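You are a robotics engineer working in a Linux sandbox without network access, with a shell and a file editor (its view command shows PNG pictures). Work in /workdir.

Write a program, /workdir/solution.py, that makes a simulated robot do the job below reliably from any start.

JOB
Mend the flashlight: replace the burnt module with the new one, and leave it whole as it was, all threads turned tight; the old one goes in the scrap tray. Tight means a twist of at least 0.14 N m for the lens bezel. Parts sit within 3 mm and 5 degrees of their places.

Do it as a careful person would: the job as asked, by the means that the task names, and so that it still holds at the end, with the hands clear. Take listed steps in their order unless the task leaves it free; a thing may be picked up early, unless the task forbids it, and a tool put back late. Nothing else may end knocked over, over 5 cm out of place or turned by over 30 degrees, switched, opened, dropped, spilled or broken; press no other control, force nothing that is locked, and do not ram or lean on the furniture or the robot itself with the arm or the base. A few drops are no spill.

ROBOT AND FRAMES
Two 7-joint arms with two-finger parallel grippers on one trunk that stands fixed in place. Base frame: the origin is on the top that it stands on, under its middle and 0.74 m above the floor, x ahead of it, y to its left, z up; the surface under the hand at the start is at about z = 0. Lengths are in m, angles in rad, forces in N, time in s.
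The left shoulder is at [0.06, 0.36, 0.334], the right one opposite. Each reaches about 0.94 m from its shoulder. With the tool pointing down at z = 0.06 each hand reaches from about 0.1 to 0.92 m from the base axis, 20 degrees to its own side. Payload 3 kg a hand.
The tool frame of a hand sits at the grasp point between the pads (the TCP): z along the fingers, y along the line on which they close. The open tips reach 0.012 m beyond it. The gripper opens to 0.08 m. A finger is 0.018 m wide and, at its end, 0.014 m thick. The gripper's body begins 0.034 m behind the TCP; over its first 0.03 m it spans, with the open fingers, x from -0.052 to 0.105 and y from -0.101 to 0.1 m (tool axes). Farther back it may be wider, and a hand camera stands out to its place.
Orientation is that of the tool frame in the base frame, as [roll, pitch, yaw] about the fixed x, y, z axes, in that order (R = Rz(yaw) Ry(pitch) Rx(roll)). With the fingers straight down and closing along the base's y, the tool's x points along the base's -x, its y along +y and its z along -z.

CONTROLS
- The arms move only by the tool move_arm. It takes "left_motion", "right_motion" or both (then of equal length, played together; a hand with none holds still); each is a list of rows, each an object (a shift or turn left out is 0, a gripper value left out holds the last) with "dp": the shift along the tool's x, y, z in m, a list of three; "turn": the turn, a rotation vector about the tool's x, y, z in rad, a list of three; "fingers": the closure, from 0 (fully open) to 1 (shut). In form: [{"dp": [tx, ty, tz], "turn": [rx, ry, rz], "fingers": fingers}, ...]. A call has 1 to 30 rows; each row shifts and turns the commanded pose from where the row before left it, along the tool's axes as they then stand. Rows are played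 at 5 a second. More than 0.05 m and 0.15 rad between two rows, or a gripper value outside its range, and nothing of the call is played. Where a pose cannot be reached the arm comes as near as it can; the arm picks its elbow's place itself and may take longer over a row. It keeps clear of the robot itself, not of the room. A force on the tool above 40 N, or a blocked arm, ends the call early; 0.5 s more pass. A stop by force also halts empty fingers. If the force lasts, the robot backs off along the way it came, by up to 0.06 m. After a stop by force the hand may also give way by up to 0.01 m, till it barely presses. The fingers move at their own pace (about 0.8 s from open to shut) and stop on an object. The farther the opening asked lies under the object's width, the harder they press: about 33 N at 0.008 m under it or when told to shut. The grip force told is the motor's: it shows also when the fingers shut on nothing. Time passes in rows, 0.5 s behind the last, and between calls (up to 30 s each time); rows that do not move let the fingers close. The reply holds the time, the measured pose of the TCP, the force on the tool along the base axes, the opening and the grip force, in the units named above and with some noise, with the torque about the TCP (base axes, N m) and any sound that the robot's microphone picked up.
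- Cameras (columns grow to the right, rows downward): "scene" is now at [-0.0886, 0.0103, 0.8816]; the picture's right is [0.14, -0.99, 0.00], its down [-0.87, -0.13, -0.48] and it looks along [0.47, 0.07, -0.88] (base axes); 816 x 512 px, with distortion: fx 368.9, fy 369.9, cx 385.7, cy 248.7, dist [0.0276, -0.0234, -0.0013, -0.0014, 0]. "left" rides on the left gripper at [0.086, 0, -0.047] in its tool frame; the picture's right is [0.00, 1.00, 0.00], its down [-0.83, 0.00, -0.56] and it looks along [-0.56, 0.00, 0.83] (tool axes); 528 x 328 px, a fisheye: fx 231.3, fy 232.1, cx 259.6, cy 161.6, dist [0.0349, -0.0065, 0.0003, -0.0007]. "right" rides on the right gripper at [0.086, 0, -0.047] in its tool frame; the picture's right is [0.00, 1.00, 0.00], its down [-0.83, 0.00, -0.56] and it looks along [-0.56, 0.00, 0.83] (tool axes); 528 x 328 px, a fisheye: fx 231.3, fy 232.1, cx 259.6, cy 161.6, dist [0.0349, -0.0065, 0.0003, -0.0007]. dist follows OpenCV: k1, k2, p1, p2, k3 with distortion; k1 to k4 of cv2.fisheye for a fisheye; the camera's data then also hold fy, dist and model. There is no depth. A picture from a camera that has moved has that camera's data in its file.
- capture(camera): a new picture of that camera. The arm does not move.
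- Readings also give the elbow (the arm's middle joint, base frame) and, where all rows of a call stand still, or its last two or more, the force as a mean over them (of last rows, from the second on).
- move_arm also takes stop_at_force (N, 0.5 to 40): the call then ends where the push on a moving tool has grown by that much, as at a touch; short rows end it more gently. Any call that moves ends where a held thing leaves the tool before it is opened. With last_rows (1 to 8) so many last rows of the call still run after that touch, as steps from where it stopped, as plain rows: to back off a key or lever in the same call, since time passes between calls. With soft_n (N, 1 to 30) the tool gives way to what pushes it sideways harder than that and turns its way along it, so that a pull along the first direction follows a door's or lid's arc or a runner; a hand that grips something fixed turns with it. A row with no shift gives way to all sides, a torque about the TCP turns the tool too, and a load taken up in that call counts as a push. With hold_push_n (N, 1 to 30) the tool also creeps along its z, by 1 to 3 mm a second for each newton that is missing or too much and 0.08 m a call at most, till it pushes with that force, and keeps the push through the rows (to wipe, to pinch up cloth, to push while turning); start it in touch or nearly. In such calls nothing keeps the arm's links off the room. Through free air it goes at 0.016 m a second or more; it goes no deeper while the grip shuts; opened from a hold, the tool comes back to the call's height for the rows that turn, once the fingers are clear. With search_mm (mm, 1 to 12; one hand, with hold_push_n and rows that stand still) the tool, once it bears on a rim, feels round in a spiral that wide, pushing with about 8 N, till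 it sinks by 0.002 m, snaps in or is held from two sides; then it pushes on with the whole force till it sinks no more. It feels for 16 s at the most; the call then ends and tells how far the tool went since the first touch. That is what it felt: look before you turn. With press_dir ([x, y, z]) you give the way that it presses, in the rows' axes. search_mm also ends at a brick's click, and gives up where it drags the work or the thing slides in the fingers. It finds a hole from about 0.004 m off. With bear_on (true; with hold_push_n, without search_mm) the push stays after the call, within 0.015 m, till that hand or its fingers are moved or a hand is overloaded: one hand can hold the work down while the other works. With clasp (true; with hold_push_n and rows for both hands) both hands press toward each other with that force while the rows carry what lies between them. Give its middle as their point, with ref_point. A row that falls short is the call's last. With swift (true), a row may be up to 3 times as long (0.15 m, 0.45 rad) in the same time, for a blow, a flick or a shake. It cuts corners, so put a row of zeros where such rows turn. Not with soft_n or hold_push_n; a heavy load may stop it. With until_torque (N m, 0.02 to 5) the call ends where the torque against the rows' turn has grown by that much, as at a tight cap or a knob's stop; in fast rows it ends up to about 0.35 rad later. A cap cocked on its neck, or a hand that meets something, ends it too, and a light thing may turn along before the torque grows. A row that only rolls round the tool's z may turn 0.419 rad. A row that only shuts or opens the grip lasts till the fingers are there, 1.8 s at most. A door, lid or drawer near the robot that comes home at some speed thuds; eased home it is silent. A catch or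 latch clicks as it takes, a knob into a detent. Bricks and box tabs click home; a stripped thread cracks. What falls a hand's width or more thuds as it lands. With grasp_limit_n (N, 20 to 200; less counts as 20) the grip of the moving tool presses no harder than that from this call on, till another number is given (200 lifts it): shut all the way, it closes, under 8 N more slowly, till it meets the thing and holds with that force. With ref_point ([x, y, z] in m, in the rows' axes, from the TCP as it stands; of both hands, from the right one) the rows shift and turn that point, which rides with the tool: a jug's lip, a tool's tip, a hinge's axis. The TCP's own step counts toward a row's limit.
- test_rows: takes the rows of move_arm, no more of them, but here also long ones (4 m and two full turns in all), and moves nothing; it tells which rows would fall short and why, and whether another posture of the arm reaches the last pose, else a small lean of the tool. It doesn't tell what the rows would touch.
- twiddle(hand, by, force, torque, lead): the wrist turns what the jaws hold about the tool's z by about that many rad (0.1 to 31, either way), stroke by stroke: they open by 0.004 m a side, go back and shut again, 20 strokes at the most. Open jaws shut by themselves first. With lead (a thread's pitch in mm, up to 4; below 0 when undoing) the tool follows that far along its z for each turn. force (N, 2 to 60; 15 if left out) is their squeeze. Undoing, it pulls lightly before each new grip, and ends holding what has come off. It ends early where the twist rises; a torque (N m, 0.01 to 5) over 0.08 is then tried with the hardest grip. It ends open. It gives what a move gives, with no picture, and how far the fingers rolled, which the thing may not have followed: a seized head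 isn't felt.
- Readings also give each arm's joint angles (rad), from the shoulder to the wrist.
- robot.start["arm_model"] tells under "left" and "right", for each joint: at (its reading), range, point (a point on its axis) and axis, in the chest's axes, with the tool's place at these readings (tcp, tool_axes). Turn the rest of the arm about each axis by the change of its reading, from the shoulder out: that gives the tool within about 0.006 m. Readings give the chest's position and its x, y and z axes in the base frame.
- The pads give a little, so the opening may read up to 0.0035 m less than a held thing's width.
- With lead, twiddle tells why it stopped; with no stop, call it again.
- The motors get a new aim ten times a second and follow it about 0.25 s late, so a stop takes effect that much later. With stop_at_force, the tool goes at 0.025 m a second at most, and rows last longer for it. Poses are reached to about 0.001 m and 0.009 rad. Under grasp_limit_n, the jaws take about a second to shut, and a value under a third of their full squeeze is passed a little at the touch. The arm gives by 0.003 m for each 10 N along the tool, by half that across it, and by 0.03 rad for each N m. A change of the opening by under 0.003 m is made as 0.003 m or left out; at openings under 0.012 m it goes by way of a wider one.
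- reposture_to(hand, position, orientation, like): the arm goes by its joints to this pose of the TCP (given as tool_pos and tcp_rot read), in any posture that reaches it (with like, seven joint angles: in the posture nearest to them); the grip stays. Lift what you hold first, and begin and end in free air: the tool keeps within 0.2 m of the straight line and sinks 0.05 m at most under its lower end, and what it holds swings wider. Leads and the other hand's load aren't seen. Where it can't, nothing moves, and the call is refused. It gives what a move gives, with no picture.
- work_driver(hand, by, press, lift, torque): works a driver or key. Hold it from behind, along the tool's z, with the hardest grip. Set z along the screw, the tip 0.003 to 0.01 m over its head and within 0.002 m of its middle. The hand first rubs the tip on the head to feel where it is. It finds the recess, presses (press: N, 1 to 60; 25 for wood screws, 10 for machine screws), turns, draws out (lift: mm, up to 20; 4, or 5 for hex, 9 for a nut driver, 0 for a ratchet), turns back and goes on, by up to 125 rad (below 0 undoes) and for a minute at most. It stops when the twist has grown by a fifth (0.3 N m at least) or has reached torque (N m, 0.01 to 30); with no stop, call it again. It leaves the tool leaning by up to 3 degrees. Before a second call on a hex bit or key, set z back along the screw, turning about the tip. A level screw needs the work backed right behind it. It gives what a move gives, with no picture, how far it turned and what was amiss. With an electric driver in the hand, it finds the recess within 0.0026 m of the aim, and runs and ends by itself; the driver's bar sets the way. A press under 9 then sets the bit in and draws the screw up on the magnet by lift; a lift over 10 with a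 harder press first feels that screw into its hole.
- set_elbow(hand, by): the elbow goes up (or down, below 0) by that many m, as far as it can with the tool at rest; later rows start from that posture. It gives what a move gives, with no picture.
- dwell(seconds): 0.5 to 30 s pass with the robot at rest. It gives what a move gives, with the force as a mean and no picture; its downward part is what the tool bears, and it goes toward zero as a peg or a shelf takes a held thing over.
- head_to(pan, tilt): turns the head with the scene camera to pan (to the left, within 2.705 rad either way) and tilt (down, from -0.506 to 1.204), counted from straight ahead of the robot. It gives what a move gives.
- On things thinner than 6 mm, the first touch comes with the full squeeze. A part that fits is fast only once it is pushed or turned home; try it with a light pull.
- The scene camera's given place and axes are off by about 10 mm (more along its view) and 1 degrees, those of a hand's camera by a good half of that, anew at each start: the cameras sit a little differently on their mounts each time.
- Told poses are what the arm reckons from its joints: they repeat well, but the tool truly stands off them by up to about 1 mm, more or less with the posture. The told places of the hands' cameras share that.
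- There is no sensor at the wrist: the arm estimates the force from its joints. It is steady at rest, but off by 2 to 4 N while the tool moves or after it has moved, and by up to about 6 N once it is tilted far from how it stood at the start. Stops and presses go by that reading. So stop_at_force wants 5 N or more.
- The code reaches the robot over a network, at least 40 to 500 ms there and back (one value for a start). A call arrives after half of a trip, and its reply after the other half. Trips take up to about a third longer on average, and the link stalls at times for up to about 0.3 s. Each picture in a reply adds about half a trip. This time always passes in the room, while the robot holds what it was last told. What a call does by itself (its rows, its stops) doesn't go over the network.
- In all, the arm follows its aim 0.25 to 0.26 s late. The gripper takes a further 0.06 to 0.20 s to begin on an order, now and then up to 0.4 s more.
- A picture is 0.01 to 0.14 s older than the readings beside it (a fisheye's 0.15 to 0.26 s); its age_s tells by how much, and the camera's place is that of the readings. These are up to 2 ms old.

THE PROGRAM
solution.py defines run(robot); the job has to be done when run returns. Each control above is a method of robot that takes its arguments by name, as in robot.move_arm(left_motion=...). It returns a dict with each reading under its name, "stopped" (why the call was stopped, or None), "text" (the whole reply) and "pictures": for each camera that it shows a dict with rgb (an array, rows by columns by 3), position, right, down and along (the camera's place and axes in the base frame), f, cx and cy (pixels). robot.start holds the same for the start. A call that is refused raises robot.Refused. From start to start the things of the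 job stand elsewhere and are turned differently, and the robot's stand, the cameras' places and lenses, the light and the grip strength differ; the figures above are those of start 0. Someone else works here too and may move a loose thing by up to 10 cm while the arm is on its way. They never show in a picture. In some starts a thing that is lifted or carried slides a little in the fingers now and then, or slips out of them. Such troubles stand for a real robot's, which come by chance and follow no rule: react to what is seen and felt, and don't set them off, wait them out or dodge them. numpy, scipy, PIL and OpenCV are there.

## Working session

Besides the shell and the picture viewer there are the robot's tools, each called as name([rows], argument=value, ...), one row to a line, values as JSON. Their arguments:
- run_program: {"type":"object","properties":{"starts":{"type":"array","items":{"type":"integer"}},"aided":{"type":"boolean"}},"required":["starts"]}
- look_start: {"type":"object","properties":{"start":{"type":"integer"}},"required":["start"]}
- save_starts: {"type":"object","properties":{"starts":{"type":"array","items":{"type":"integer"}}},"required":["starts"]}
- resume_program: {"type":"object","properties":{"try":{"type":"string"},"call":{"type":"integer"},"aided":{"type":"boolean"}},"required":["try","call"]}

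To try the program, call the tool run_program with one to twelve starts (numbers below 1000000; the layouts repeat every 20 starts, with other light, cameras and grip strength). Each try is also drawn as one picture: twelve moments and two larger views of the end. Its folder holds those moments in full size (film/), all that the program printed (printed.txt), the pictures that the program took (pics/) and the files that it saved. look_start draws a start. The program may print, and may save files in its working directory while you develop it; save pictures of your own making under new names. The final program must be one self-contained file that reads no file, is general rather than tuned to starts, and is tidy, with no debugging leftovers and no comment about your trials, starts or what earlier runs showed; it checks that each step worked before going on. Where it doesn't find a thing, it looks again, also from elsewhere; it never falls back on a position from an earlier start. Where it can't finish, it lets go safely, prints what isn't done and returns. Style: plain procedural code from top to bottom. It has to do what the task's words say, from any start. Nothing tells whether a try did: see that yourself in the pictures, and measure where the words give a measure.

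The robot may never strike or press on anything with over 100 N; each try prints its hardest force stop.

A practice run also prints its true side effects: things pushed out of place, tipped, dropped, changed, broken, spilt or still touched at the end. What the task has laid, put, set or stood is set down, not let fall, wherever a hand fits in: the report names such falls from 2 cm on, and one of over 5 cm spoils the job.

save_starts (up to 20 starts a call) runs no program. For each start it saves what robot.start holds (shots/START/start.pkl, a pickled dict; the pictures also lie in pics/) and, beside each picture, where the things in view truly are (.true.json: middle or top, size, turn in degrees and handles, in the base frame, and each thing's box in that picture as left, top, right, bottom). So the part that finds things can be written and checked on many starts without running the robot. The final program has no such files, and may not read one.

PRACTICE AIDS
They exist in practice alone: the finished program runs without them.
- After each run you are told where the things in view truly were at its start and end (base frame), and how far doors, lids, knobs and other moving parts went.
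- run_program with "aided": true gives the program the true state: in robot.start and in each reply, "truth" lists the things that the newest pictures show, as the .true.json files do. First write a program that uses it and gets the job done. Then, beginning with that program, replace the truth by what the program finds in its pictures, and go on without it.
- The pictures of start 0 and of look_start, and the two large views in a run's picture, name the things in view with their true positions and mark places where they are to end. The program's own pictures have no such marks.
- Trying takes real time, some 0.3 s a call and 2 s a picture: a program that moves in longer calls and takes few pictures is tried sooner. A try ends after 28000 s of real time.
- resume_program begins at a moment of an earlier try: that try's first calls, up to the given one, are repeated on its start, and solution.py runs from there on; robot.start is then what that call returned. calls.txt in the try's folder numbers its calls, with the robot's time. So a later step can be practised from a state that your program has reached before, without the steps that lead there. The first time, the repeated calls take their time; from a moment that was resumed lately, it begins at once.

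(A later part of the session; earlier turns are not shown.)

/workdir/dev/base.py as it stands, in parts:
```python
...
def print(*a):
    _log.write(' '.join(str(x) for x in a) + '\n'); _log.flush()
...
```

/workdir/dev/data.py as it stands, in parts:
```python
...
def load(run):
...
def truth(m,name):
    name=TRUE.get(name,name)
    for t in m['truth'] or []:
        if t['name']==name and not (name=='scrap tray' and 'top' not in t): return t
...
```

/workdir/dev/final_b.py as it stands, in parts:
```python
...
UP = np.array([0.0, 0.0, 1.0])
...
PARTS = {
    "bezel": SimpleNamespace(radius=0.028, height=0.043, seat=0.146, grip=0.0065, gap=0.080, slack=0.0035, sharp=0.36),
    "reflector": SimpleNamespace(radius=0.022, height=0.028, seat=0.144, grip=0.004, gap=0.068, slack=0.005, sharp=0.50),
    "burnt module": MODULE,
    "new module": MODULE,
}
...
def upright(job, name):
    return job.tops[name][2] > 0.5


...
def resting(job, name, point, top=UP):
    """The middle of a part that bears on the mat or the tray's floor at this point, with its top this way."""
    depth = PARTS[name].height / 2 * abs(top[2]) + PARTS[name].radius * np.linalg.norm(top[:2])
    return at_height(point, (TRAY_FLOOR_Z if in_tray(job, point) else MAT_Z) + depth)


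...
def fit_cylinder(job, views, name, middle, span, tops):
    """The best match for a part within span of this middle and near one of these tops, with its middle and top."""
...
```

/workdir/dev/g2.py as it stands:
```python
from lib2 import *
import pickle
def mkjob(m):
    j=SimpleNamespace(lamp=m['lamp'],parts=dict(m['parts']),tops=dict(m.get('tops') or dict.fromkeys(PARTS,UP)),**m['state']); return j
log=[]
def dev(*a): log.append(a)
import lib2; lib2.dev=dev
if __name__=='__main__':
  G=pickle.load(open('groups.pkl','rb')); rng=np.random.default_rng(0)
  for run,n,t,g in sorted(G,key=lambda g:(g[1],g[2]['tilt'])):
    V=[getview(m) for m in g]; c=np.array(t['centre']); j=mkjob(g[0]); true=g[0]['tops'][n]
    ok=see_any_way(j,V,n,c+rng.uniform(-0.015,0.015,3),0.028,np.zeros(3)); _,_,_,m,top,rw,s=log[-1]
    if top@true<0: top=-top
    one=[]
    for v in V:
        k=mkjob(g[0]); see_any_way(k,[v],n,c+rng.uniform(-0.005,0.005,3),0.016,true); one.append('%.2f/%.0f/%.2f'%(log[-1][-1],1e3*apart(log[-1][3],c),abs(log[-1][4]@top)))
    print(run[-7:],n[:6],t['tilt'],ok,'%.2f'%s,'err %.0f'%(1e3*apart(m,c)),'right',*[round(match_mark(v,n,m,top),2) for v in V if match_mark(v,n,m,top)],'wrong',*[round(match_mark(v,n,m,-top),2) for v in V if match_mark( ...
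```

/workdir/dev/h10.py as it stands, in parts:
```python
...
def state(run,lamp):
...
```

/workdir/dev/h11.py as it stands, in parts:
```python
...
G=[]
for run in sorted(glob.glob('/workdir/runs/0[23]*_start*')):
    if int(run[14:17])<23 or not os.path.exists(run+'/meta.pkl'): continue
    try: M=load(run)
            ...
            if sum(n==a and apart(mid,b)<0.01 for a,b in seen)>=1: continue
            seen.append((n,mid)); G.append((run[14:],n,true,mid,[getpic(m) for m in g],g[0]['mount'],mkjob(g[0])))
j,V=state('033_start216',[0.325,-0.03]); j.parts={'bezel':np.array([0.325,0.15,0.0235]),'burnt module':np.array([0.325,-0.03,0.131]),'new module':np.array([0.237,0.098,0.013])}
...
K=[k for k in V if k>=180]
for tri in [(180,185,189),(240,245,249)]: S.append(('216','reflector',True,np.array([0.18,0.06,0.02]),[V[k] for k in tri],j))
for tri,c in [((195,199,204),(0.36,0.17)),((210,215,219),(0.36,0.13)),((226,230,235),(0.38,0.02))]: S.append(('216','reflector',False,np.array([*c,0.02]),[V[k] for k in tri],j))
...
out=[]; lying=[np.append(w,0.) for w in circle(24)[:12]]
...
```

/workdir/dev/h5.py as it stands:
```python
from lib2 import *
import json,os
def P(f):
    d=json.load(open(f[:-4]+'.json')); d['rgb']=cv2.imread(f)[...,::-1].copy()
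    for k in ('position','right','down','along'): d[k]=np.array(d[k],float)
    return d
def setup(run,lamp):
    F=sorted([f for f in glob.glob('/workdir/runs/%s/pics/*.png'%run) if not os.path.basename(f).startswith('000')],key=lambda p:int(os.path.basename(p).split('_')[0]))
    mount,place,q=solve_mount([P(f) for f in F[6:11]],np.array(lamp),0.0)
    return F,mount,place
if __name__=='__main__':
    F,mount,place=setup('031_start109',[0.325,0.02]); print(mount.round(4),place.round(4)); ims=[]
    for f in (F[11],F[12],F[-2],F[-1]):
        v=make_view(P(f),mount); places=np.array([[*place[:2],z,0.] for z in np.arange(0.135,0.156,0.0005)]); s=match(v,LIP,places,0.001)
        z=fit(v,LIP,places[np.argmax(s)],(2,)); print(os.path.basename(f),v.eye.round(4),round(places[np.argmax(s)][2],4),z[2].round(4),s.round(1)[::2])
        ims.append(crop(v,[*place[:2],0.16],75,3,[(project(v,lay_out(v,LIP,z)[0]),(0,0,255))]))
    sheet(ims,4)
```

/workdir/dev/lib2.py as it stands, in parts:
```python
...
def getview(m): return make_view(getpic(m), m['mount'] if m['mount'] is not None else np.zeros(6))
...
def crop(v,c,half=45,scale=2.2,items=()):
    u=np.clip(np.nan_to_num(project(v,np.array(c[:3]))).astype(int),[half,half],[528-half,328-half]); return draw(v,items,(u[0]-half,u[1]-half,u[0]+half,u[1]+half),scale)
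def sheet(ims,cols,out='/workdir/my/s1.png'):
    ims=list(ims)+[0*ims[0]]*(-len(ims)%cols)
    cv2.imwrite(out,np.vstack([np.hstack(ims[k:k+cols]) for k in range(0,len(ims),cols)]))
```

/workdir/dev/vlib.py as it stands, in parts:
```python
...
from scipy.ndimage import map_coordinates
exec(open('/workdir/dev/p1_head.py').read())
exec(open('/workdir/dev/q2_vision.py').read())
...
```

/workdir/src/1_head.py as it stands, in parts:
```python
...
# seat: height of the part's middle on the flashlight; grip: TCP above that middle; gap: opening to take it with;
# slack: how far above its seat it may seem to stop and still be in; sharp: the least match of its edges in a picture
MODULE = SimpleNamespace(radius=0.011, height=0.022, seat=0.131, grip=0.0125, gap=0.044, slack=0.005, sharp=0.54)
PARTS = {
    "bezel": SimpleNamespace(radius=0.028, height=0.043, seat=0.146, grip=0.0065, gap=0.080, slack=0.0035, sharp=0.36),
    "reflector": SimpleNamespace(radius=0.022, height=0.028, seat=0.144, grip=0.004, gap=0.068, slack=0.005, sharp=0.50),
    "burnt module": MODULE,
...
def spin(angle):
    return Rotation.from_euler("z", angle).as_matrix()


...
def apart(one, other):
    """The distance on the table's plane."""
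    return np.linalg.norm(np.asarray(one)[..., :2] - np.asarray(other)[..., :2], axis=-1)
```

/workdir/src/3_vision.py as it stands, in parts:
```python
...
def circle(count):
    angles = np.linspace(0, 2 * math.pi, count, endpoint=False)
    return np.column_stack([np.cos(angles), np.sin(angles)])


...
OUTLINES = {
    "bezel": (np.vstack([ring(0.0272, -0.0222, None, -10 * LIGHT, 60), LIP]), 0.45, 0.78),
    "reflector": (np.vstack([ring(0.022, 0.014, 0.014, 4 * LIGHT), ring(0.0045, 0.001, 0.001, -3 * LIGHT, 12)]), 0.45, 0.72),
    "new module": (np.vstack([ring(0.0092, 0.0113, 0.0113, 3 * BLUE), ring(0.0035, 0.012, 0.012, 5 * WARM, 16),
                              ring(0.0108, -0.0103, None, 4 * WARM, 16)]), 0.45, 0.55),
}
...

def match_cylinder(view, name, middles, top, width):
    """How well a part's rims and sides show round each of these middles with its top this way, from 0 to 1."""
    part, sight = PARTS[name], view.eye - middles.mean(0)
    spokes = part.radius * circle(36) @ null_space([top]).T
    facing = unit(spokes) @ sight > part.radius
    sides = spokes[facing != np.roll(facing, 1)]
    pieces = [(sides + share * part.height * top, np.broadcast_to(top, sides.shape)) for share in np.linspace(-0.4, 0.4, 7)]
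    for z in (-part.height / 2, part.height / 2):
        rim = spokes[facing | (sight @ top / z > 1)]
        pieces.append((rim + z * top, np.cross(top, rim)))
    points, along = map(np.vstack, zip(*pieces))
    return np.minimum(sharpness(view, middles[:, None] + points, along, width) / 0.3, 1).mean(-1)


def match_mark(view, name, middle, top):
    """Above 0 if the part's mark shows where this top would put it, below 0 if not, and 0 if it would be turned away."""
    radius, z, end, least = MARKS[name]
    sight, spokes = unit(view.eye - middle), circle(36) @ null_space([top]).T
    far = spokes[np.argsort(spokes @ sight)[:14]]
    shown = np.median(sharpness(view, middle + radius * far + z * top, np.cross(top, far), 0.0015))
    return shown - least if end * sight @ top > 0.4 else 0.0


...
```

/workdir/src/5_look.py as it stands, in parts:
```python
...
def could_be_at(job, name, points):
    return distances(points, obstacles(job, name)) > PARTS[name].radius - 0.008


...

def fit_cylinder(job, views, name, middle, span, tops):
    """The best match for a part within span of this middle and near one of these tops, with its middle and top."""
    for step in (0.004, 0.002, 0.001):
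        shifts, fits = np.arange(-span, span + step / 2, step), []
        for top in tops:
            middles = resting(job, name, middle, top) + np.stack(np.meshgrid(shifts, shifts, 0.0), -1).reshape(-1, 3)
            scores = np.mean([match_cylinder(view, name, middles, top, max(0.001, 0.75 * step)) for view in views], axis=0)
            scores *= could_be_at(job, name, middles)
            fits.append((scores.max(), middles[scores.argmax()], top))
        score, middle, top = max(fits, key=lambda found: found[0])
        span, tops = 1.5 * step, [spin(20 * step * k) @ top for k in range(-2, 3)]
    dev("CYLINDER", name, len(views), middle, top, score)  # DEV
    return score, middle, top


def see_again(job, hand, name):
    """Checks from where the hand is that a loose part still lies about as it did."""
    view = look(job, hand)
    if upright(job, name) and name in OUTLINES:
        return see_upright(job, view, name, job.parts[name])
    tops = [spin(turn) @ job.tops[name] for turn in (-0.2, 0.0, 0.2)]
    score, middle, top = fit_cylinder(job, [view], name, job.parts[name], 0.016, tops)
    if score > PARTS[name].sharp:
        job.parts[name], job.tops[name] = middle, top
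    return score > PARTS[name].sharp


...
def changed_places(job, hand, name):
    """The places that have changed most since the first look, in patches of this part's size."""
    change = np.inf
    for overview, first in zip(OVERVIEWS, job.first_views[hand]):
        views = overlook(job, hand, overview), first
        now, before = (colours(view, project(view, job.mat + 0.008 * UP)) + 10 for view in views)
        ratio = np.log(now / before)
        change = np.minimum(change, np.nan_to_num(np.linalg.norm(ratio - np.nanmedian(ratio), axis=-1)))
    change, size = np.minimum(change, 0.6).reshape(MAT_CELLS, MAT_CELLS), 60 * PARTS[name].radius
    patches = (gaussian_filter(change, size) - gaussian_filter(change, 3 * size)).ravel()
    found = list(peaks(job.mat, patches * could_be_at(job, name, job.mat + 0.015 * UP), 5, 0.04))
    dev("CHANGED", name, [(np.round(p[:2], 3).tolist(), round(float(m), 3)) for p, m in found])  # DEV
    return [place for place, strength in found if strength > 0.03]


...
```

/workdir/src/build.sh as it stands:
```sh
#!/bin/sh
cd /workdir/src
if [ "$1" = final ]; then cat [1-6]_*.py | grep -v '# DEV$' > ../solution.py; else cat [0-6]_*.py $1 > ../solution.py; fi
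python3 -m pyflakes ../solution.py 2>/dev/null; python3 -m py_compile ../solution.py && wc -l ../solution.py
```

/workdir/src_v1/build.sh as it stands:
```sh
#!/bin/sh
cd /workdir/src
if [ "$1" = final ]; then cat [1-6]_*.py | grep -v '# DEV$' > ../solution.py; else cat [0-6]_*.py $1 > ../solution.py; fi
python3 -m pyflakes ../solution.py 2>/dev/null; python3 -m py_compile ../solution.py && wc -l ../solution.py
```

```bash
cd /workdir/dev; cat > h12.py <<'EOF'
src=open('h11.py').read(); exec(src[:src.index('out=[];')])
import lib2,inspect as I
code=open('/workdir/src/3_vision.py').read(); code=code[code.index('def match_cylinder'):code.index('def match_mark')]
lying=[np.append(w,0.) for w in circle(24)[:12]]
for sat in (0.3,0.2,0.12):
    exec(code.replace('/ 0.3','/ %g'%sat),lib2.__dict__); mc=lib2.match_cylinder; out=[]
    for r,n,t,mid,vs,jj in S:
        s,m,top=max([fit_cylinder(jj,vs,n,mid,0.012 if t else PARTS[n].radius+0.004,tops) for tops in ([UP],lying)],key=lambda f:f[0])
        sc=lambda d:np.mean([mc(v,n,m+np.column_stack([d*circle(8),np.zeros(8)]),top,0.001) for v in vs])
        out.append((n,t,r,s-sc(0.003),s-sc(0.005),s))
    for n in ('bezel','reflector','module'):
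        T,F=(np.sort([o[3:] for o in out if o[0].endswith(n) and o[1]==t],0) for t in (True,False))
        print(sat,n,*['%s true %s false %s |'%(k,T[:3,i].round(2),F[-3:,i].round(2)) for i,k in enumerate(('3mm','5mm'))])
    print([(o[2],round(float(o[4]),2)) for o in sorted(out,key=lambda o:-o[4]) if o[0]=='reflector' and not o[1]][:3])
EOF
python3 h12.py
```

```text
0.3 bezel 3mm true [0.13 0.13 0.16] false [0.04 0.04 0.07] | 5mm true [0.13 0.14 0.15] false [0.07 0.07 0.07] |
0.3 reflector 3mm true [0.08 0.09 0.13] false [0.07 0.09 0.1 ] | 5mm true [0.14 0.18 0.2 ] false [0.1  0.11 0.15] |
0.3 module 3mm true [0.19 0.2  0.21] false [0.11 0.14 0.14] | 5mm true [0.28 0.3  0.3 ] false [0.16 0.2  0.22] |
[('024_start26x', 0.15), ('024_start29x', 0.11), ('023_start1', 0.1)]
0.2 bezel 3mm true [0.15 0.17 0.18] false [0.04 0.05 0.07] | 5mm true [0.16 0.18 0.2 ] false [0.06 0.07 0.08] |
0.2 reflector 3mm true [0.07 0.12 0.16] false [0.08 0.08 0.1 ] | 5mm true [0.16 0.18 0.2 ] false [0.1  0.11 0.14] |
0.2 module 3mm true [0.21 0.22 0.23] false [0.09 0.09 0.12] | 5mm true [0.31 0.35 0.37] false [0.15 0.15 0.2 ] |
[('024_start26x', 0.14), ('024_start29x', 0.11), ('023_start1', 0.1)]
0.12 bezel 3mm true [0.14 0.15 0.17] false [0.05 0.05 0.06] | 5mm true [0.16 0.19 0.19] false [0.06 0.07 0.08] |
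0.12 reflector 3mm true [0.08 0.08 0.15] false [0.07 0.07 0.08] | 5mm true [0.11 0.13 0.18] false [0.09 0.11 0.14] |
0.12 module 3mm true [0.09 0.17 0.17] false [0.09 0.09 0.1 ] | 5mm true [0.17 0.29 0.31] false [0.16 0.16 0.17] |
[('024_start26x', 0.14), ('024_start1', 0.11), ('023_start1', 0.09)]
```

```bash
cd /workdir/src; python3 - <<'EOF'
def sub(p,pairs):
    s=open(p).read()
    for a,b in pairs:
        assert s.count(a)==1,(p,a,s.count(a)); s=s.replace(a,b)
    open(p,'w').write(s)
sub('1_head.py',[('sharp=0.54','sharp=0.24'),('sharp=0.36','sharp=0.12'),('sharp=0.50','sharp=0.13'),
('sharp: the least match of its edges in a picture','sharp: how clearly its edges must stand out')])
sub('3_vision.py',[('width) / 0.3, 1)','width) / 0.2, 1)')])
s=open('5_look.py').read(); old=s[s.index('def fit_cylinder'):s.index('def see_again')]
sub('5_look.py',[(old,'''def fit_cylinder(job, views, name, middle, span, tops):
    """Fits a part within span of this middle and near one of these tops.
    Gives how much better it matches there than close by, and its middle and top."""

    def matches(middles, top, width):
        return np.mean([match_cylinder(view, name, middles, top, width) for view in views], axis=0)

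    for step in (0.004, 0.002, 0.001):
        shifts, fits = np.arange(-span, span + step / 2, step), []
        for top in tops:
            middles = resting(job, name, middle, top) + np.stack(np.meshgrid(shifts, shifts, 0.0), -1).reshape(-1, 3)
            scores = matches(middles, top, max(0.001, 0.75 * step)) * could_be_at(job, name, middles)
            fits.append((scores.max(), middles[scores.argmax()], top))
        score, middle, top = max(fits, key=lambda found: found[0])
        span, tops = 1.5 * step, [spin(20 * step * k) @ top for k in range(-2, 3)]
    score -= matches(middle + np.pad(0.005 * circle(8), [(0, 0), (0, 1)]), top, 0.001).mean()
    dev("CYLINDER", name, len(views), middle, top, score)  # DEV
    return score, middle, top


'''),
('''    return [place for place, strength in found if strength > 0.03]
''','''    return sorted([place for place, strength in found if strength > 0.03],
                  key=lambda place: sum(apart(old.tcp, place) < 0.03 for old in job.failed_poses))
'''),
('''    """The places that have changed most since the first look, in patches of this part's size."""''',
 '''    """The places that have changed most since the first look, in patches of this part's size; those tried in vain come last."""''')])
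EOF
cd ../dev; cat > h13.py <<'EOF'
src=open('h11.py').read(); exec(src[:src.index('out=[];')])
lying=[np.append(w,0.) for w in circle(24)[:12]]; out=[]
for r,n,t,mid,vs,jj in S:
    s,m,top=max([fit_cylinder(jj,vs,n,mid+[0.007,-0.006,0],PARTS[n].radius+0.014,tops) for tops in ([UP],lying)],key=lambda f:f[0])
    out.append((n,t,s,apart(m,mid)))
for n in ('bezel','reflector','module'):
    T,F=(np.sort([o[2:] for o in out if o[0].endswith(n) and o[1]==t],0) for t in (True,False)); print(n,'true',T[:4,0].round(2),'err',T[-3:,1].round(3),'false',F[-4:,0].round(2))
R={}
for run in sorted(glob.glob('/workdir/runs/0[23]*_start*')):
    if int(run[14:17])<23 or not os.path.exists(run+'/meta.pkl'): continue
    try: M=load(run)
    except AssertionError: continue
    for m in M:
        if not m['tag'].startswith('see_again'): continue
        n=m['step'][0]; t=truth(m,n); jj=mkjob(m)
        if t and not (upright(jj,n) and n in OUTLINES) and apart(t['centre'],jj.parts[n])<0.012:
            s,mid,top=fit_cylinder(jj,[getview(m)],n,jj.parts[n],0.016,[spin(a)@jj.tops[n] for a in (-0.2,0,0.2)])
            R.setdefault((n,bool(upright(jj,n))),[]).append((s,apart(mid,t['centre'])))
for k,a in R.items(): a=np.sort(a,0); print(k,len(a),a[:5,0].round(2),a[-2:,1].round(3))
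EOF
python3 h13.py
```

```text
bezel true [0.16 0.18 0.19 0.21] err [0.    0.001 0.001] false [0.06 0.06 0.07 0.08]
reflector true [0.16 0.18 0.2  0.34] err [0.001 0.002 0.003] false [0.09 0.09 0.14 0.17]
module true [0.31 0.35 0.37 0.37] err [0.001 0.001 0.001] false [0.1  0.15 0.15 0.15]
('reflector', False) 39 [0.16 0.19 0.23 0.24 0.24] [0.004 0.006]
('burnt module', True) 31 [0.12 0.24 0.43 0.48 0.48] [0.002 0.005]
('new module', False) 37 [0.36 0.39 0.39 0.41 0.48] [0.002 0.003]
('burnt module', False) 7 [0.38 0.4  0.46 0.47 0.47] [0.002 0.002]
('bezel', False) 1 [0.26] [0.001]
```

```bash
cd /workdir/dev; cat > h14.py <<'EOF'
from h5 import *
C={int(l.split()[0]):l.split()[1] for l in open('/workdir/runs/033_start219/calls.txt') if l.strip()}
F=sorted([f for f in glob.glob('/workdir/runs/033_start219/pics/*.png') if not os.path.basename(f).startswith('000')],key=lambda p:int(os.path.basename(p).split('_')[0]))
o=[]
for f in F[17:]:
    d=json.load(open(f[:-4]+'.json')); p=np.array(d['position']); a=np.array(d['along']); g=p+a*(0.02-p[2])/a[2]
    o.append('%s%s z%.2f>(%.2f,%.2f)'%(os.path.basename(f)[:3],os.path.basename(f)[4],p[2],g[0],g[1]))
print('; '.join(o))
EOF
python3 h14.py; ls /workdir/runs/033_start219 /workdir/runs/033_start219/film; tail -3 /workdir/runs/033_start219/calls.txt
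```

```text
146l z0.14>(0.33,-0.19); 167l z0.38>(0.45,0.07); 169l z0.38>(0.45,-0.12); 178r z0.15>(0.25,0.09); 183r z0.15>(0.25,0.09); 187r z0.15>(0.25,0.09); 193r z0.13>(0.24,0.07); 204r z0.13>(0.24,0.06); 216r z0.20>(0.33,0.15); 225r z0.14>(0.35,0.12); 230r z0.14>(0.24,-0.09); 248r z0.26>(0.31,0.05); 253r z0.13>(0.24,0.06); 271r z0.26>(0.32,0.04); 277r z0.15>(0.33,-0.19); 288r z0.38>(0.45,0.06); 290r z0.38>(0.45,-0.11); 299l z0.15>(0.22,-0.17); 303l z0.15>(0.22,-0.17); 308l z0.27>(0.27,-0.24); 312l z0.16>(0.24,-0.16); 323l z0.38>(0.45,0.07); 325l z0.38>(0.45,-0.12); 330l z0.15>(0.29,-0.17); 335l z0.15>(0.29,-0.17); 339l z0.15>(0.29,-0.17); 344l z0.10>(0.30,-0.19); 366l z0.15>(0.28,-0.18); 370l z0.15>(0.28,-0.18); 374l z0.15>(0.28,-0.18); 383r z0.10>(0.29,-0.18); 396r z0.38>(0.45,0.06); 398r z0.38>(0.45,-0.11); 406l z0.15>(0.31,-0.18); 410l z0.15>(0.31,-0.18); 415l z0.15>(0.31,-0.18); 421l z0.10>(0.30,-0.19); 435l z0.38>(0.45,0.06); 437l z0.38>(0.45,-0.11); 442l z0.15>(0.31,-0.19); 446l z0.15>(0.31,-0.19); 451l z0.15>(0.31,-0.19); 459r z0.10>(0.31,-0.19); 481l z0.15>(0.27,-0.19); 485l z0.15>(0.27,-0.19); 490l z0.15>(0.27,-0.19); 495l z0.10>(0.29,-0.20); 516l z0.15>(0.28,-0.18); 520l z0.15>(0.28,-0.18); 524l z0.15>(0.28,-0.18); 529l z0.16>(0.30,-0.18); 547l z0.26>(0.31,-0.10); 585l z0.26>(0.40,-0.01); 589l z0.26>(0.31,-0.10); 594l z0.26>(0.26,0.02)
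/workdir/runs/033_start219:
calls.txt
film
film.png
pics
printed.txt
solution.py

/workdir/runs/033_start219/film:
00_0s.png
01_37s.png
02_81s.png
03_145s.png
04_210s.png
05_297s.png
06_414s.png
07_573s.png
08_749s.png
09_933s.png
10_1090s.png
11_1227s.png
541 1223.2 s move_arm
542 1226.0 s move_arm
543 1227.1 s move_arm
```

View /workdir/runs/033_start219/film.png

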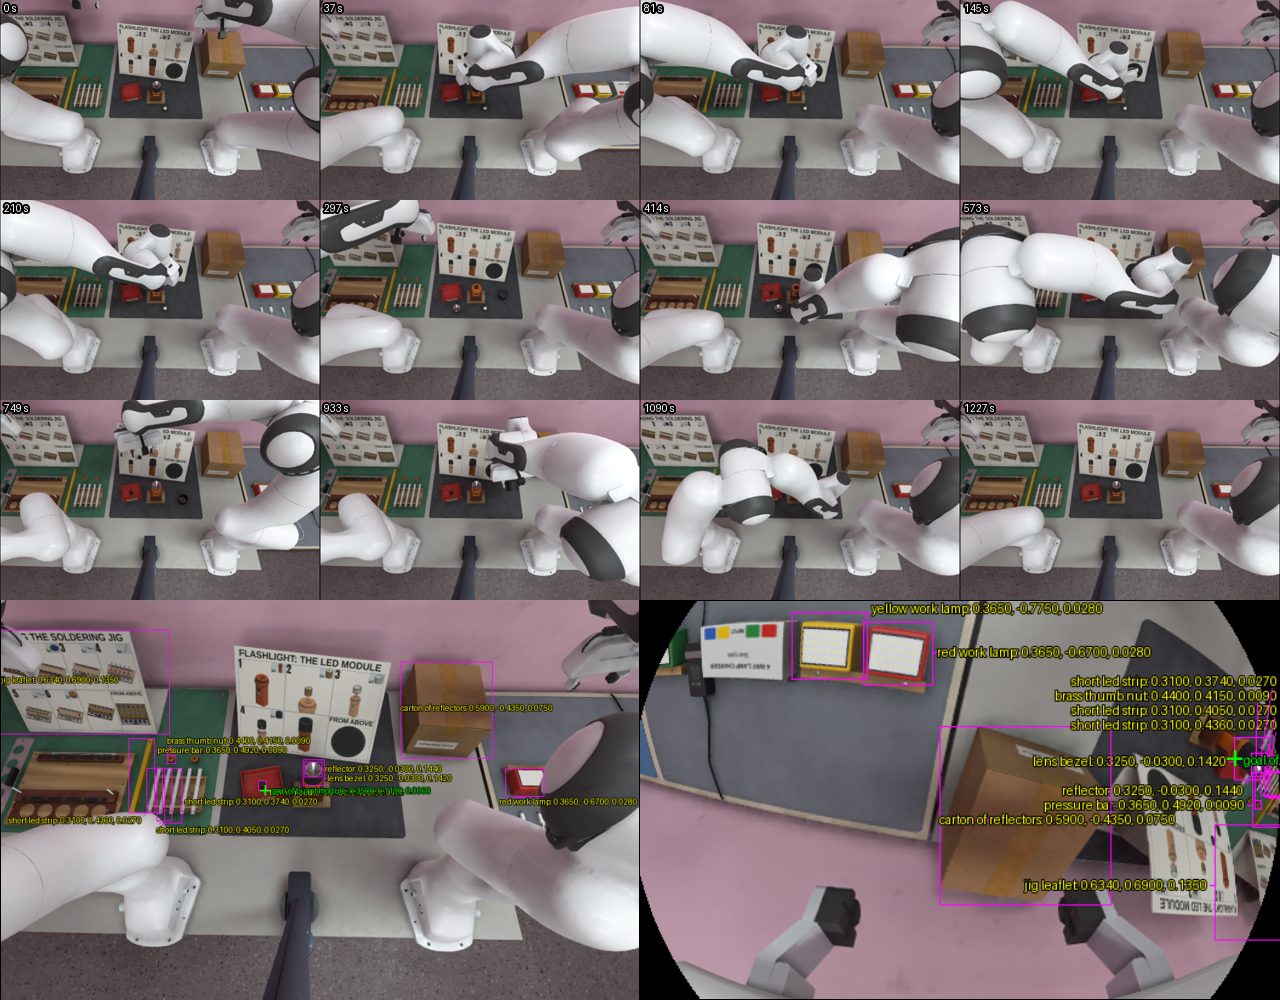

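```bash
cd /workdir/dev; cat > h15.py <<'EOF'
src=open('h11.py').read().replace("mkjob(g[0])))","mkjob(g[0])));TILT[(run[14:],n,tuple(mid))]=T[0]['tilt'] if T else None"); TILT={}; exec(src[:src.index('out=[];')])
lying=[np.append(w,0.) for w in circle(24)[:12]]; mar=[]
for r,n,t,mid,vs,jj in S:
    if t:
        a,b=[fit_cylinder(jj,vs,n,mid+[0.007,-0.006,0],PARTS[n].radius+0.014,tops)[0] for tops in ([UP],lying)]; tilt=TILT.get((r,n,tuple(mid)),90)
        mar.append((round(float(b-a if 45<tilt<135 else a-b),2),r,n,tilt))
print(sorted(mar)[:5])
for run in sorted(glob.glob('/workdir/runs/0[23]*_start*')):
    if int(run[14:17])<23 or not os.path.exists(run+'/meta.pkl'): continue
    try: M=load(run)
    except AssertionError: continue
    for m in M:
        if m['tag'].startswith('see_again') and m['step'][0]=='burnt module':
            n='burnt module'; t=truth(m,n); jj=mkjob(m)
            s,mid,top=fit_cylinder(jj,[getview(m)],n,jj.parts[n],0.016,[jj.tops[n]])
            if s<0.35: print(run[14:],round(float(s),2),t and (t['centre'],t['tilt']),jj.tops[n].round(1))
EOF
python3 h15.py; cd ../src; ./build.sh
```

```text
[(0.08, '032_start79', 'bezel', 0), (0.09, '023_start13', 'bezel', 0), (0.09, '024_start29', 'bezel', 0), (0.09, '216', 'reflector', 90), (0.09, '216', 'reflector', 90)]
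023_start8 0.12 ([0.323, 0.072, 0.013], 0) [0. 0. 1.]
023_start8 0.24 ([0.323, 0.072, 0.013], 0) [0. 0. 1.]
1130 ../solution.py
```

run_program(starts=[216,219], aided=true)

```text
start 216: the program ran to its end; ended at 579 s after 289 calls; force stops 0; side effects: none; picture: runs/034_start216/film.png
truly, at the start (base frame, m): new module middle [0.237, 0.098, 0.013], turned -104.0 degrees; reflector middle [0.325, -0.03, 0.144], turned -90.0 degrees; lens bezel middle [0.325, -0.03, 0.142], turned -90.0 degrees; scrap tray top [0.336, -0.156, 0.006], turned 101.0 degrees; carton of reflectors middle [0.59, -0.435, 0.075], turned -94.0 degrees; flashlight leaflet middle [0.525, -0.038, 0.135], turned -86.0 degrees; scrap tray middle [0.336, -0.156, 0.016], turned 101.0 degrees; brass thumb nut middle [0.44, 0.34, 0.009], turned -90.0 degrees; flashlight middle [0.325, -0.03, 0.071], turned -90.0 degrees; brass thumb nut middle [0.44, 0.415, 0.009], turned -90.0 degrees
truly, at the end (base frame, m): new module middle [0.325, -0.03, 0.131], turned -77.0 degrees; reflector middle [0.325, -0.031, 0.144], turned -121.0 degrees; lens bezel middle [0.325, -0.03, 0.142], turned -164.0 degrees; burnt module middle [0.336, -0.157, 0.017], turned 141.0 degrees; scrap tray top [0.336, -0.156, 0.006], turned 101.0 degrees; red work lamp middle [0.365, -0.67, 0.028], turned -90.0 degrees; pressure bar middle [0.365, 0.492, 0.009], turned 0.0 degrees; carton of reflectors middle [0.59, -0.435, 0.075], turned -94.0 degrees; jig leaflet middle [0.634, 0.69, 0.135], turned -90.0 degrees; short led strip middle [0.309, 0.436, 0.027], turned 180.0 degrees; short led strip middle [0.309, 0.405, 0.027], turned 180.0 degrees; yellow work lamp middle [0.365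, -0.775, 0.028], turned -90.0 degrees; brass thumb nut middle [0.44, 0.415, 0.009], turned -90.0 degrees; short led strip middle [0.309, 0.374, 0.027], turned 180.0 degrees
The flashlight is mended and the burnt module is in the scrap tray.

start 219: the program ran to its end; ended at 647 s after 308 calls; force stops 0; side effects: none; picture: runs/034_start219/film.png
truly, at the start (base frame, m): new module middle [0.248, -0.083, 0.013], turned -121.0 degrees; reflector middle [0.325, -0.03, 0.144], turned -90.0 degrees; lens bezel middle [0.325, -0.03, 0.142], turned -90.0 degrees; burnt module middle [0.325, -0.03, 0.131], turned -90.0 degrees; scrap tray top [0.35, 0.119, 0.006], turned -78.0 degrees; carton of reflectors middle [0.59, -0.435, 0.075], turned -94.0 degrees; flashlight leaflet middle [0.558, -0.015, 0.135], turned -98.0 degrees; flashlight middle [0.325, -0.03, 0.071], turned -90.0 degrees; brass thumb nut middle [0.44, 0.34, 0.009], turned -90.0 degrees; brass thumb nut middle [0.44, 0.415, 0.009], turned -90.0 degrees
truly, at the end (base frame, m): new module middle [0.325, -0.03, 0.131], turned 118.0 degrees; reflector middle [0.325, -0.03, 0.144], turned -161.0 degrees; lens bezel middle [0.325, -0.03, 0.142], turned -94.0 degrees; burnt module middle [0.349, 0.118, 0.017], turned -100.0 degrees; scrap tray top [0.35, 0.119, 0.006], turned -78.0 degrees; red work lamp middle [0.365, -0.67, 0.028], turned -90.0 degrees; carton of reflectors middle [0.59, -0.435, 0.075], turned -94.0 degrees; pressure bar middle [0.365, 0.492, 0.009], turned 0.0 degrees; jig leaflet middle [0.634, 0.69, 0.135], turned -90.0 degrees; short led strip middle [0.31, 0.436, 0.027], turned 180.0 degrees; yellow work lamp middle [0.365, -0.775, 0.028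], turned -90.0 degrees; short led strip middle [0.31, 0.405, 0.027], turned 180.0 degrees; brass thumb nut middle [0.44, 0.415, 0.009], turned -90.0 degrees; short led strip middle [0.31, 0.374, 0.027], turned 180.0 degrees
The flashlight is mended and the burnt module is in the scrap tray.
```

```bash
cd /workdir/dev; cat > h16.py <<'EOF'
from h10 import *
os.chdir('/tmp')
j,V=state('033_start219',[0.325,-0.03])
K=[277,299,312,335,344,370,383,410,421,446,459,485,495,520]
ims=[]
for k in K:
    im=crop(V[k],[0.30,-0.185,0.03],105,1.15); cv2.putText(im,str(k),(4,18),0,0.6,(0,255,255),2); ims.append(im)
sheet(ims,7)
C=[l.split() for l in open('/workdir/runs/033_start219/calls.txt') if l.strip()]
caps=[c for c in C if c[3]=='capture']; keys=sorted(V); print(len(caps),len(keys))
m=dict(zip(keys,caps[1:]))
for k in (277,312,383,421):
    i=int(m[k][0]); print(k,'call',i,[round(float(C[a][1])-float(C[a-1][1]),1) for a in range(i,i+13)])
EOF
python3 h16.py
```

```text
72 71
277 call 237 [1.3, 1.4, 2.9, 1.1, 1.1, 1.7, 1.9, 2.1, 2.5, 3.1, 0.4, 2.7, 0.4]
312 call 270 [1.5, 1.3, 2.9, 1.1, 2.0, 2.3, 1.9, 2.5, 4.7, 0.4, 2.9, 0.4, 1.3]
383 call 336 [1.3, 1.3, 2.9, 1.1, 1.1, 2.0, 4.2, 1.7, 2.5, 7.0, 1.8, 0.4, 2.6]
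421 call 372 [1.4, 1.3, 2.9, 1.1, 1.1, 2.2, 4.0, 1.3, 1.9, 2.5, 6.9, 2.3, 0.4]
```

View /workdir/my/s1.png

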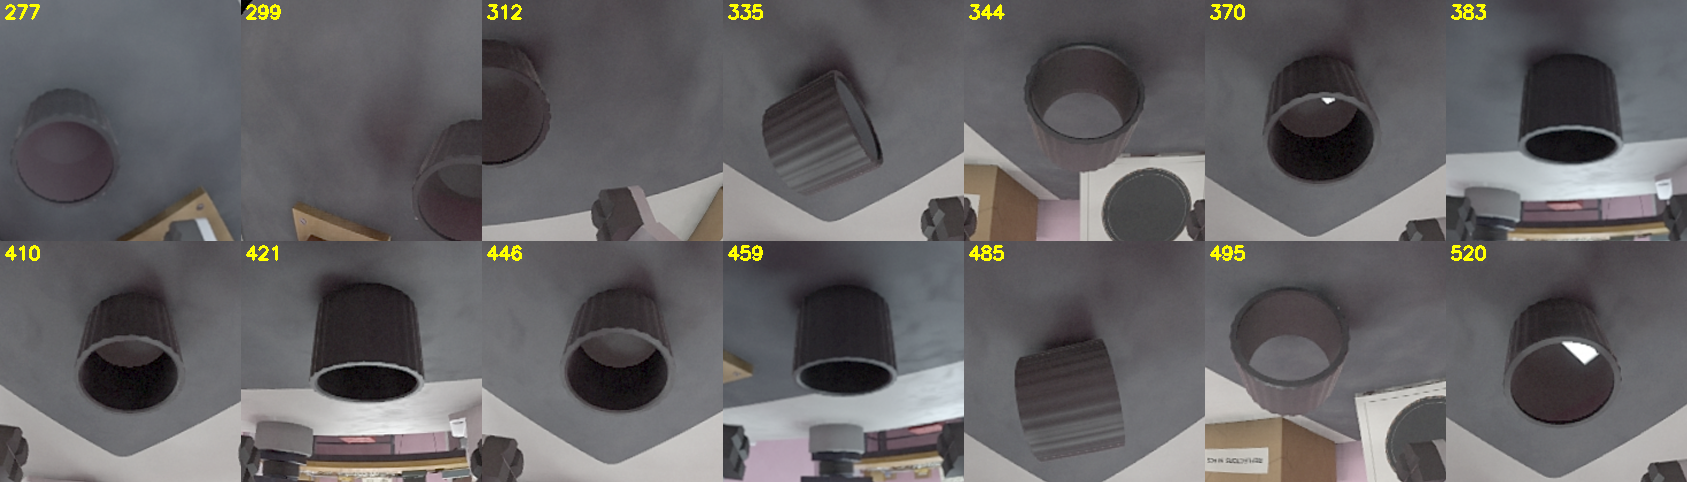

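```bash
cd /workdir; ls; ls runs | tail -8; wc -l src/*.py; cat src/build.sh; sed -n 325,385p runs/033_start219/calls.txt | cut -c1-170
```

```text
__pycache__
dev
my
pics
runs
shots
solution.py
src
src_v1
start0
033_start214
033_start215
033_start216
033_start217
033_start218
033_start219
034_start216
034_start219
   17 src/0_dev.py
   62 src/1_head.py
  137 src/2_motion.py
  205 src/3_vision.py
  216 src/4_room.py
  241 src/5_look.py
  252 src/6_job.py
   56 src/x_drop.py
   15 src/x_resume.py
   17 src/x_slip.py
   46 src/x_topple.py
 1264 total
#!/bin/sh
cd /workdir/src
if [ "$1" = final ]; then cat [1-6]_*.py | grep -v '# DEV$' > ../solution.py; else cat [0-6]_*.py $1 > ../solution.py; fi
python3 -m pyflakes ../solution.py 2>/dev/null; python3 -m py_compile ../solution.py && wc -l ../solution.py
325 687.7 s move_arm
326 693.6 s move_arm
327 696.0 s move_arm
328 696.3 s capture
329 703.4 s move_arm
330 706.7 s move_arm
331 709.9 s move_arm
332 713.0 s move_arm
333 717.7 s move_arm
334 721.2 s move_arm
335 723.7 s move_arm
336 724.1 s capture
337 725.4 s move_arm
338 726.7 s move_arm
339 729.6 s move_arm
340 730.7 s move_arm
341 731.8 s move_arm
342 733.8 s move_arm
343 738.0 s move_arm
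344 739.7 s move_arm
345 742.2 s move_arm
346 749.2 s move_arm
347 751.0 s move_arm
348 751.4 s capture
349 754.0 s move_arm
350 754.5 s capture
351 755.8 s move_arm
352 756.9 s move_arm
353 759.4 s move_arm
354 762.0 s move_arm
355 767.9 s move_arm
356 773.2 s move_arm
357 775.7 s move_arm
358 776.1 s capture
359 778.8 s move_arm
360 782.7 s move_arm
361 785.2 s move_arm
362 785.6 s capture
363 788.4 s move_arm
364 794.3 s move_arm
365 796.8 s move_arm
366 797.2 s capture
367 804.2 s move_arm
368 806.7 s move_arm
369 813.6 s move_arm
370 816.0 s move_arm
371 818.5 s move_arm
372 818.9 s capture
373 820.3 s move_arm
374 821.6 s move_arm
375 824.5 s move_arm
376 825.6 s move_arm
377 826.7 s move_arm
378 828.9 s move_arm
379 832.9 s move_arm
380 834.2 s move_arm
381 836.1 s move_arm
382 838.6 s move_arm
383 845.5 s move_arm
384 847.8 s move_arm
385 848.2 s capture
```

```bash
cd /workdir/src; cat 0_dev.py 1_head.py 2_motion.py
```

```text
import pickle as _pk
_log = open("log.txt", "w")
def dev(*a):
    import numpy as _n
    _log.write(" ".join(str(_n.round(x, 4)) if isinstance(x, (float, _n.ndarray)) else str(x) for x in a) + "\n"); _log.flush()
def log_move(job, hand):
    r = job.reading
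    extra = [l for l in r["text"].split("\n") if not l.startswith(("left_", "right_", "chest", "head", "t:", "left joints", "right joints", "stops so far", "stopped"))]
    dev("   mv", hand[0], r["t"], r[hand + "_tool_pos"], "F", r[hand + "_force"], "Mz", r[hand + "_moment"][2], "w", r[hand + "_gripper_width"], "q", [round(q, 1) for q in r[hand + "_joint angles"]], ("STOP " + r["stopped"][:90]) if r["stopped"] else "", ("NOTE %s" % extra) if extra else "")
def record(job, camera, r):
    import inspect
    tag = "/".join(f.function for f in inspect.stack()[2:4])
    with open("meta.pkl", "ab") as f:
        _pk.dump({"camera": camera, "tag": tag, "truth": r.get("truth"), "pic": {k: v for k, v in r["pictures"][camera].items() if k != "rgb"},
                  "mount": job.mounts.get(camera), "lamp": job.lamp, "parts": dict(job.parts), "tops": dict(job.tops), "state": {k: getattr(job, k, None) for k in ("tray", "leaflet", "cartons", "holder_yaw")}, "step": getattr(job, "step", None),
                  "read": {k: v for k, v in job.reading.items() if k not in ("pictures", "truth", "text", "arm_model")}}, f)
    dev("  pic", camera, tag, " | ".join("%s %s %s" % (t["name"][:4], t["centre"], t["tilt"]) for t in r.get("truth") or [] if t["name"] in ("lens bezel", "reflector", "burnt module", "new module")))
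"""Mends a flashlight: bezel and reflector off, burnt module to the scrap tray, new module in, all back on and tight."""
import math
from types import SimpleNamespace

import cv2
import numpy as np
from scipy.linalg import null_space
from scipy.ndimage import distance_transform_edt, gaussian_filter, map_coordinates
from scipy.optimize import least_squares
from scipy.spatial.transform import Rotation

HANDS = ("left", "right")
SHOULDER = {"left": np.array([0.06, 0.36]), "right": np.array([0.06, -0.36])}
MAST = np.array([-0.05, 0.0, 0.0])
SIDE = {"left": 1.0, "right": -1.0}
OTHER = {"left": "right", "right": "left"}
UP = np.array([0.0, 0.0, 1.0])
TRAVEL_Z, OVERVIEW_Z, REST_Z = 0.225, 0.31, 0.40
HOVER, WRIST = 0.065, 0.207     # how far before a grasp the hand waits; how far behind the TCP the wrist bends
WRIST_SWING, STROKE = 2.3, 4.1  # how far the last joint may turn from its middle; the bezel's turn in one grip

MAT_Z, TRAY_FLOOR_Z, TRAY_RIM_Z, NECK_Z = 0.002, 0.006, 0.030, 0.130
TRAY_HALF, CARTON_HALF = np.array([0.060, 0.050]), np.array([0.120, 0.100, 0.075])
LEAFLET_LEAN, LEAFLET_LENGTH, LEAFLET_WIDTH = 0.52, 0.31, 0.50
THREAD_PITCH, THREAD_ANGLE, BEZEL_TIGHT_Z = 0.0015, 6 * math.pi, 0.1415

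# seat: height of the part's middle on the flashlight; grip: TCP above that middle; gap: opening to take it with;
# slack: how far above its seat it may seem to stop and still be in; sharp: how clearly its edges must stand out
MODULE = SimpleNamespace(radius=0.011, height=0.022, seat=0.131, grip=0.0125, gap=0.044, slack=0.005, sharp=0.24)
PARTS = {
    "bezel": SimpleNamespace(radius=0.028, height=0.043, seat=0.146, grip=0.0065, gap=0.080, slack=0.0035, sharp=0.12),
    "reflector": SimpleNamespace(radius=0.022, height=0.028, seat=0.144, grip=0.004, gap=0.068, slack=0.005, sharp=0.13),
    "burnt module": MODULE,
    "new module": MODULE,
}


class Unfinished(Exception):
    """A step did not work, even after trying again."""


def wrap(angle):
    return (angle + math.pi) % (2 * math.pi) - math.pi


def unit(vector):
    return vector / np.linalg.norm(vector, axis=-1, keepdims=True)


def spin(angle):
    return Rotation.from_euler("z", angle).as_matrix()


def at_height(point, z):
    return np.array([point[0], point[1], z])


def apart(one, other):
    """The distance on the table's plane."""
    return np.linalg.norm(np.asarray(one)[..., :2] - np.asarray(other)[..., :2], axis=-1)


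# ---------------------------------------------------------------- moving the hands

def tool_axes(yaw, lean=0.0):
    """Fingers down, hand camera toward the robot at yaw 0; a lean above 0 raises the camera."""
    return spin(yaw) @ np.diag([-1.0, 1.0, -1.0]) @ Rotation.from_euler("y", lean).as_matrix()


def tool_pose(job, hand):
    axes = Rotation.from_euler("xyz", job.reading[hand + "_tcp_rot"]).as_matrix()
    return np.array(job.reading[hand + "_tool_pos"], float), axes


def yaw_and_lean(axes):
    return math.atan2(-axes[0, 1], axes[1, 1]), math.atan2(axes[2, 0], -axes[2, 2])


def middle_yaw(hand, point):
    """The yaw that puts the last joint in the middle of its range when the hand is at this point."""
    dx, dy = np.asarray(point)[:2] - SHOULDER[hand]
    return math.atan2(dy, dx) - SIDE[hand] * math.pi / 4


def wrist_angle(job, hand):
    position, axes = tool_pose(job, hand)
    return wrap(yaw_and_lean(axes)[0] - middle_yaw(hand, position))


def play(job, hand, rows, **options):
    """Plays the rows; returns why they were stopped, or None."""
    for first in range(0, len(rows), 30):
        job.reading = job.robot.move_arm(**{hand + "_motion": rows[first:first + 30]}, **options)
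        log_move(job, hand)  # DEV
        if job.reading["stopped"]:
            return job.reading["stopped"]
    return None


def move(job, hand, target, yaw, lean=0.0, step=0.035, **options):
    """Goes along a straight line, easing in and out, and never takes the wrist through its end stop."""
    position, axes = tool_pose(job, hand)
    yaw_now, lean_now = yaw_and_lean(axes)
    middle_now, middle = middle_yaw(hand, position), middle_yaw(hand, target)
    sweep = wrap(yaw - middle) + middle - wrist_angle(job, hand) - middle_now
    askew = Rotation.from_matrix(axes.T @ tool_axes(yaw_now, lean_now)).as_rotvec()
    way = np.asarray(target, float) - position
    turning = abs(sweep) + abs(lean - lean_now) + np.linalg.norm(askew)
    count = max(1, math.ceil(np.linalg.norm(way) / step), math.ceil(turning / 0.12))
    pace = np.array([0.3, 0.7] + [1.0] * (count - 2) + [0.7, 0.3] if count > 2 else [1.0] * count)
    rows, done = [], 0.0
    for share in pace / pace.sum():
        done += share
        still_askew = Rotation.from_rotvec((done - 1) * askew).as_matrix()
        after = tool_axes(yaw_now + done * sweep, lean_now + done * (lean - lean_now)) @ still_askew
        rows.append({"dp": (axes.T @ way * share).tolist(), "turn": Rotation.from_matrix(axes.T @ after).as_rotvec().tolist()})
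        axes = after
    return play(job, hand, rows, **options)


def roll(job, hand, by, z, step, **options):
    """Turns the upright hand about its own axis (clockwise from above if by is above 0) while it goes to the height z."""
    count = max(1, math.ceil(abs(by) / step))
    drop = tool_pose(job, hand)[0][2] - z
    return play(job, hand, [{"dp": [0.0, 0.0, drop / count], "turn": [0.0, 0.0, by / count]}] * count, **options)


def miss(job, hand, target):
    return np.linalg.norm(tool_pose(job, hand)[0] - target)


def settle(job, hand, target, yaw, lean=0.0):
    """Takes out what a move has left over."""
    for _ in range(2):
        if miss(job, hand, target) > 0.0006:
            move(job, hand, target, yaw, lean, step=0.005)


def set_gap(job, hand, gap, **options):
    play(job, hand, [{"fingers": 1.0 - gap / 0.08}], **options)


def holds(job, hand, name):
    """Tells if the fingers press on something as wide as the part. A fallen one may lie any way between them."""
    across, height = 2 * PARTS[name].radius, PARTS[name].height
    least, most = (across, across) if upright(job, name) else (height - 0.01, math.hypot(across, height))
    return least - 0.004 < job.reading[hand + "_gripper_width"] < most + 0.002 and job.reading[hand + "_finger_force"] > 8


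def rise(job, hand, z):
    """Backs off along the fingers if the hand leans near the table, then goes straight up."""
    position, axes = tool_pose(job, hand)
    yaw, lean = yaw_and_lean(axes)
    stopped = None
    if abs(lean) > 0.1 and position[2] < 0.07:
        position = position - axes[:, 2] * (0.09 - position[2]) / math.cos(lean)
        stopped = move(job, hand, position, yaw, lean, step=0.02)
    if not stopped and position[2] < z - 0.005:
        stopped = move(job, hand, at_height(position, z), yaw, lean, step=0.025)
    return stopped


def parked(job, hand):
    return abs(tool_pose(job, hand)[0][1]) > 0.45


def rest(job, hand):
    """Parks the hand high up on its own side."""
    place = np.array([0.40, SIDE[hand] * 0.58, REST_Z])
    tries = 0
    while miss(job, hand, place) > 0.02:
        tries += 1
        if tries > 4:
            raise Unfinished(f"the {hand} hand could not be taken out of the way")
        rise(job, hand, 0.33)
        position, axes = tool_pose(job, hand)
        if position[2] < 0.3:  # a leaning hand may be held down by the arm's limits: set it upright
            dev("STUCK", hand, position)  # DEV
            move(job, hand, position + 0.04 * UP, yaw_and_lean(axes)[0], stop_at_force=10)
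        if position[2] > TRAVEL_Z - 0.01:
            for point in (at_height((position + place) / 2, REST_Z), place):
                move(job, hand, point, middle_yaw(hand, place), step=0.045)


def travel(job, hand, target, yaw, lean=0.0):
    """Goes to a pose over the top of everything on the mat, with the other hand out of the way; tells if it got there."""
    rest(job, OTHER[hand])
    position, axes = tool_pose(job, hand)
    if apart(position, target) < 0.012 and np.allclose(axes, tool_axes(yaw, lean), atol=0.05):
        return not move(job, hand, target, yaw, lean, step=0.025) and miss(job, hand, target) < 0.005
    if parked(job, hand):
        middle = middle_yaw(hand, target)
        move(job, hand, [0.42, SIDE[hand] * 0.22, 0.37], middle + wrap(yaw - middle) / 2, step=0.045)
    stopped = rise(job, hand, TRAVEL_Z) or move(job, hand, at_height(target, max(TRAVEL_Z, target[2])), yaw, lean)
    if not stopped and target[2] < TRAVEL_Z:
        stopped = move(job, hand, target, yaw, lean, step=0.025)
    return not stopped and miss(job, hand, target) < 0.005
```

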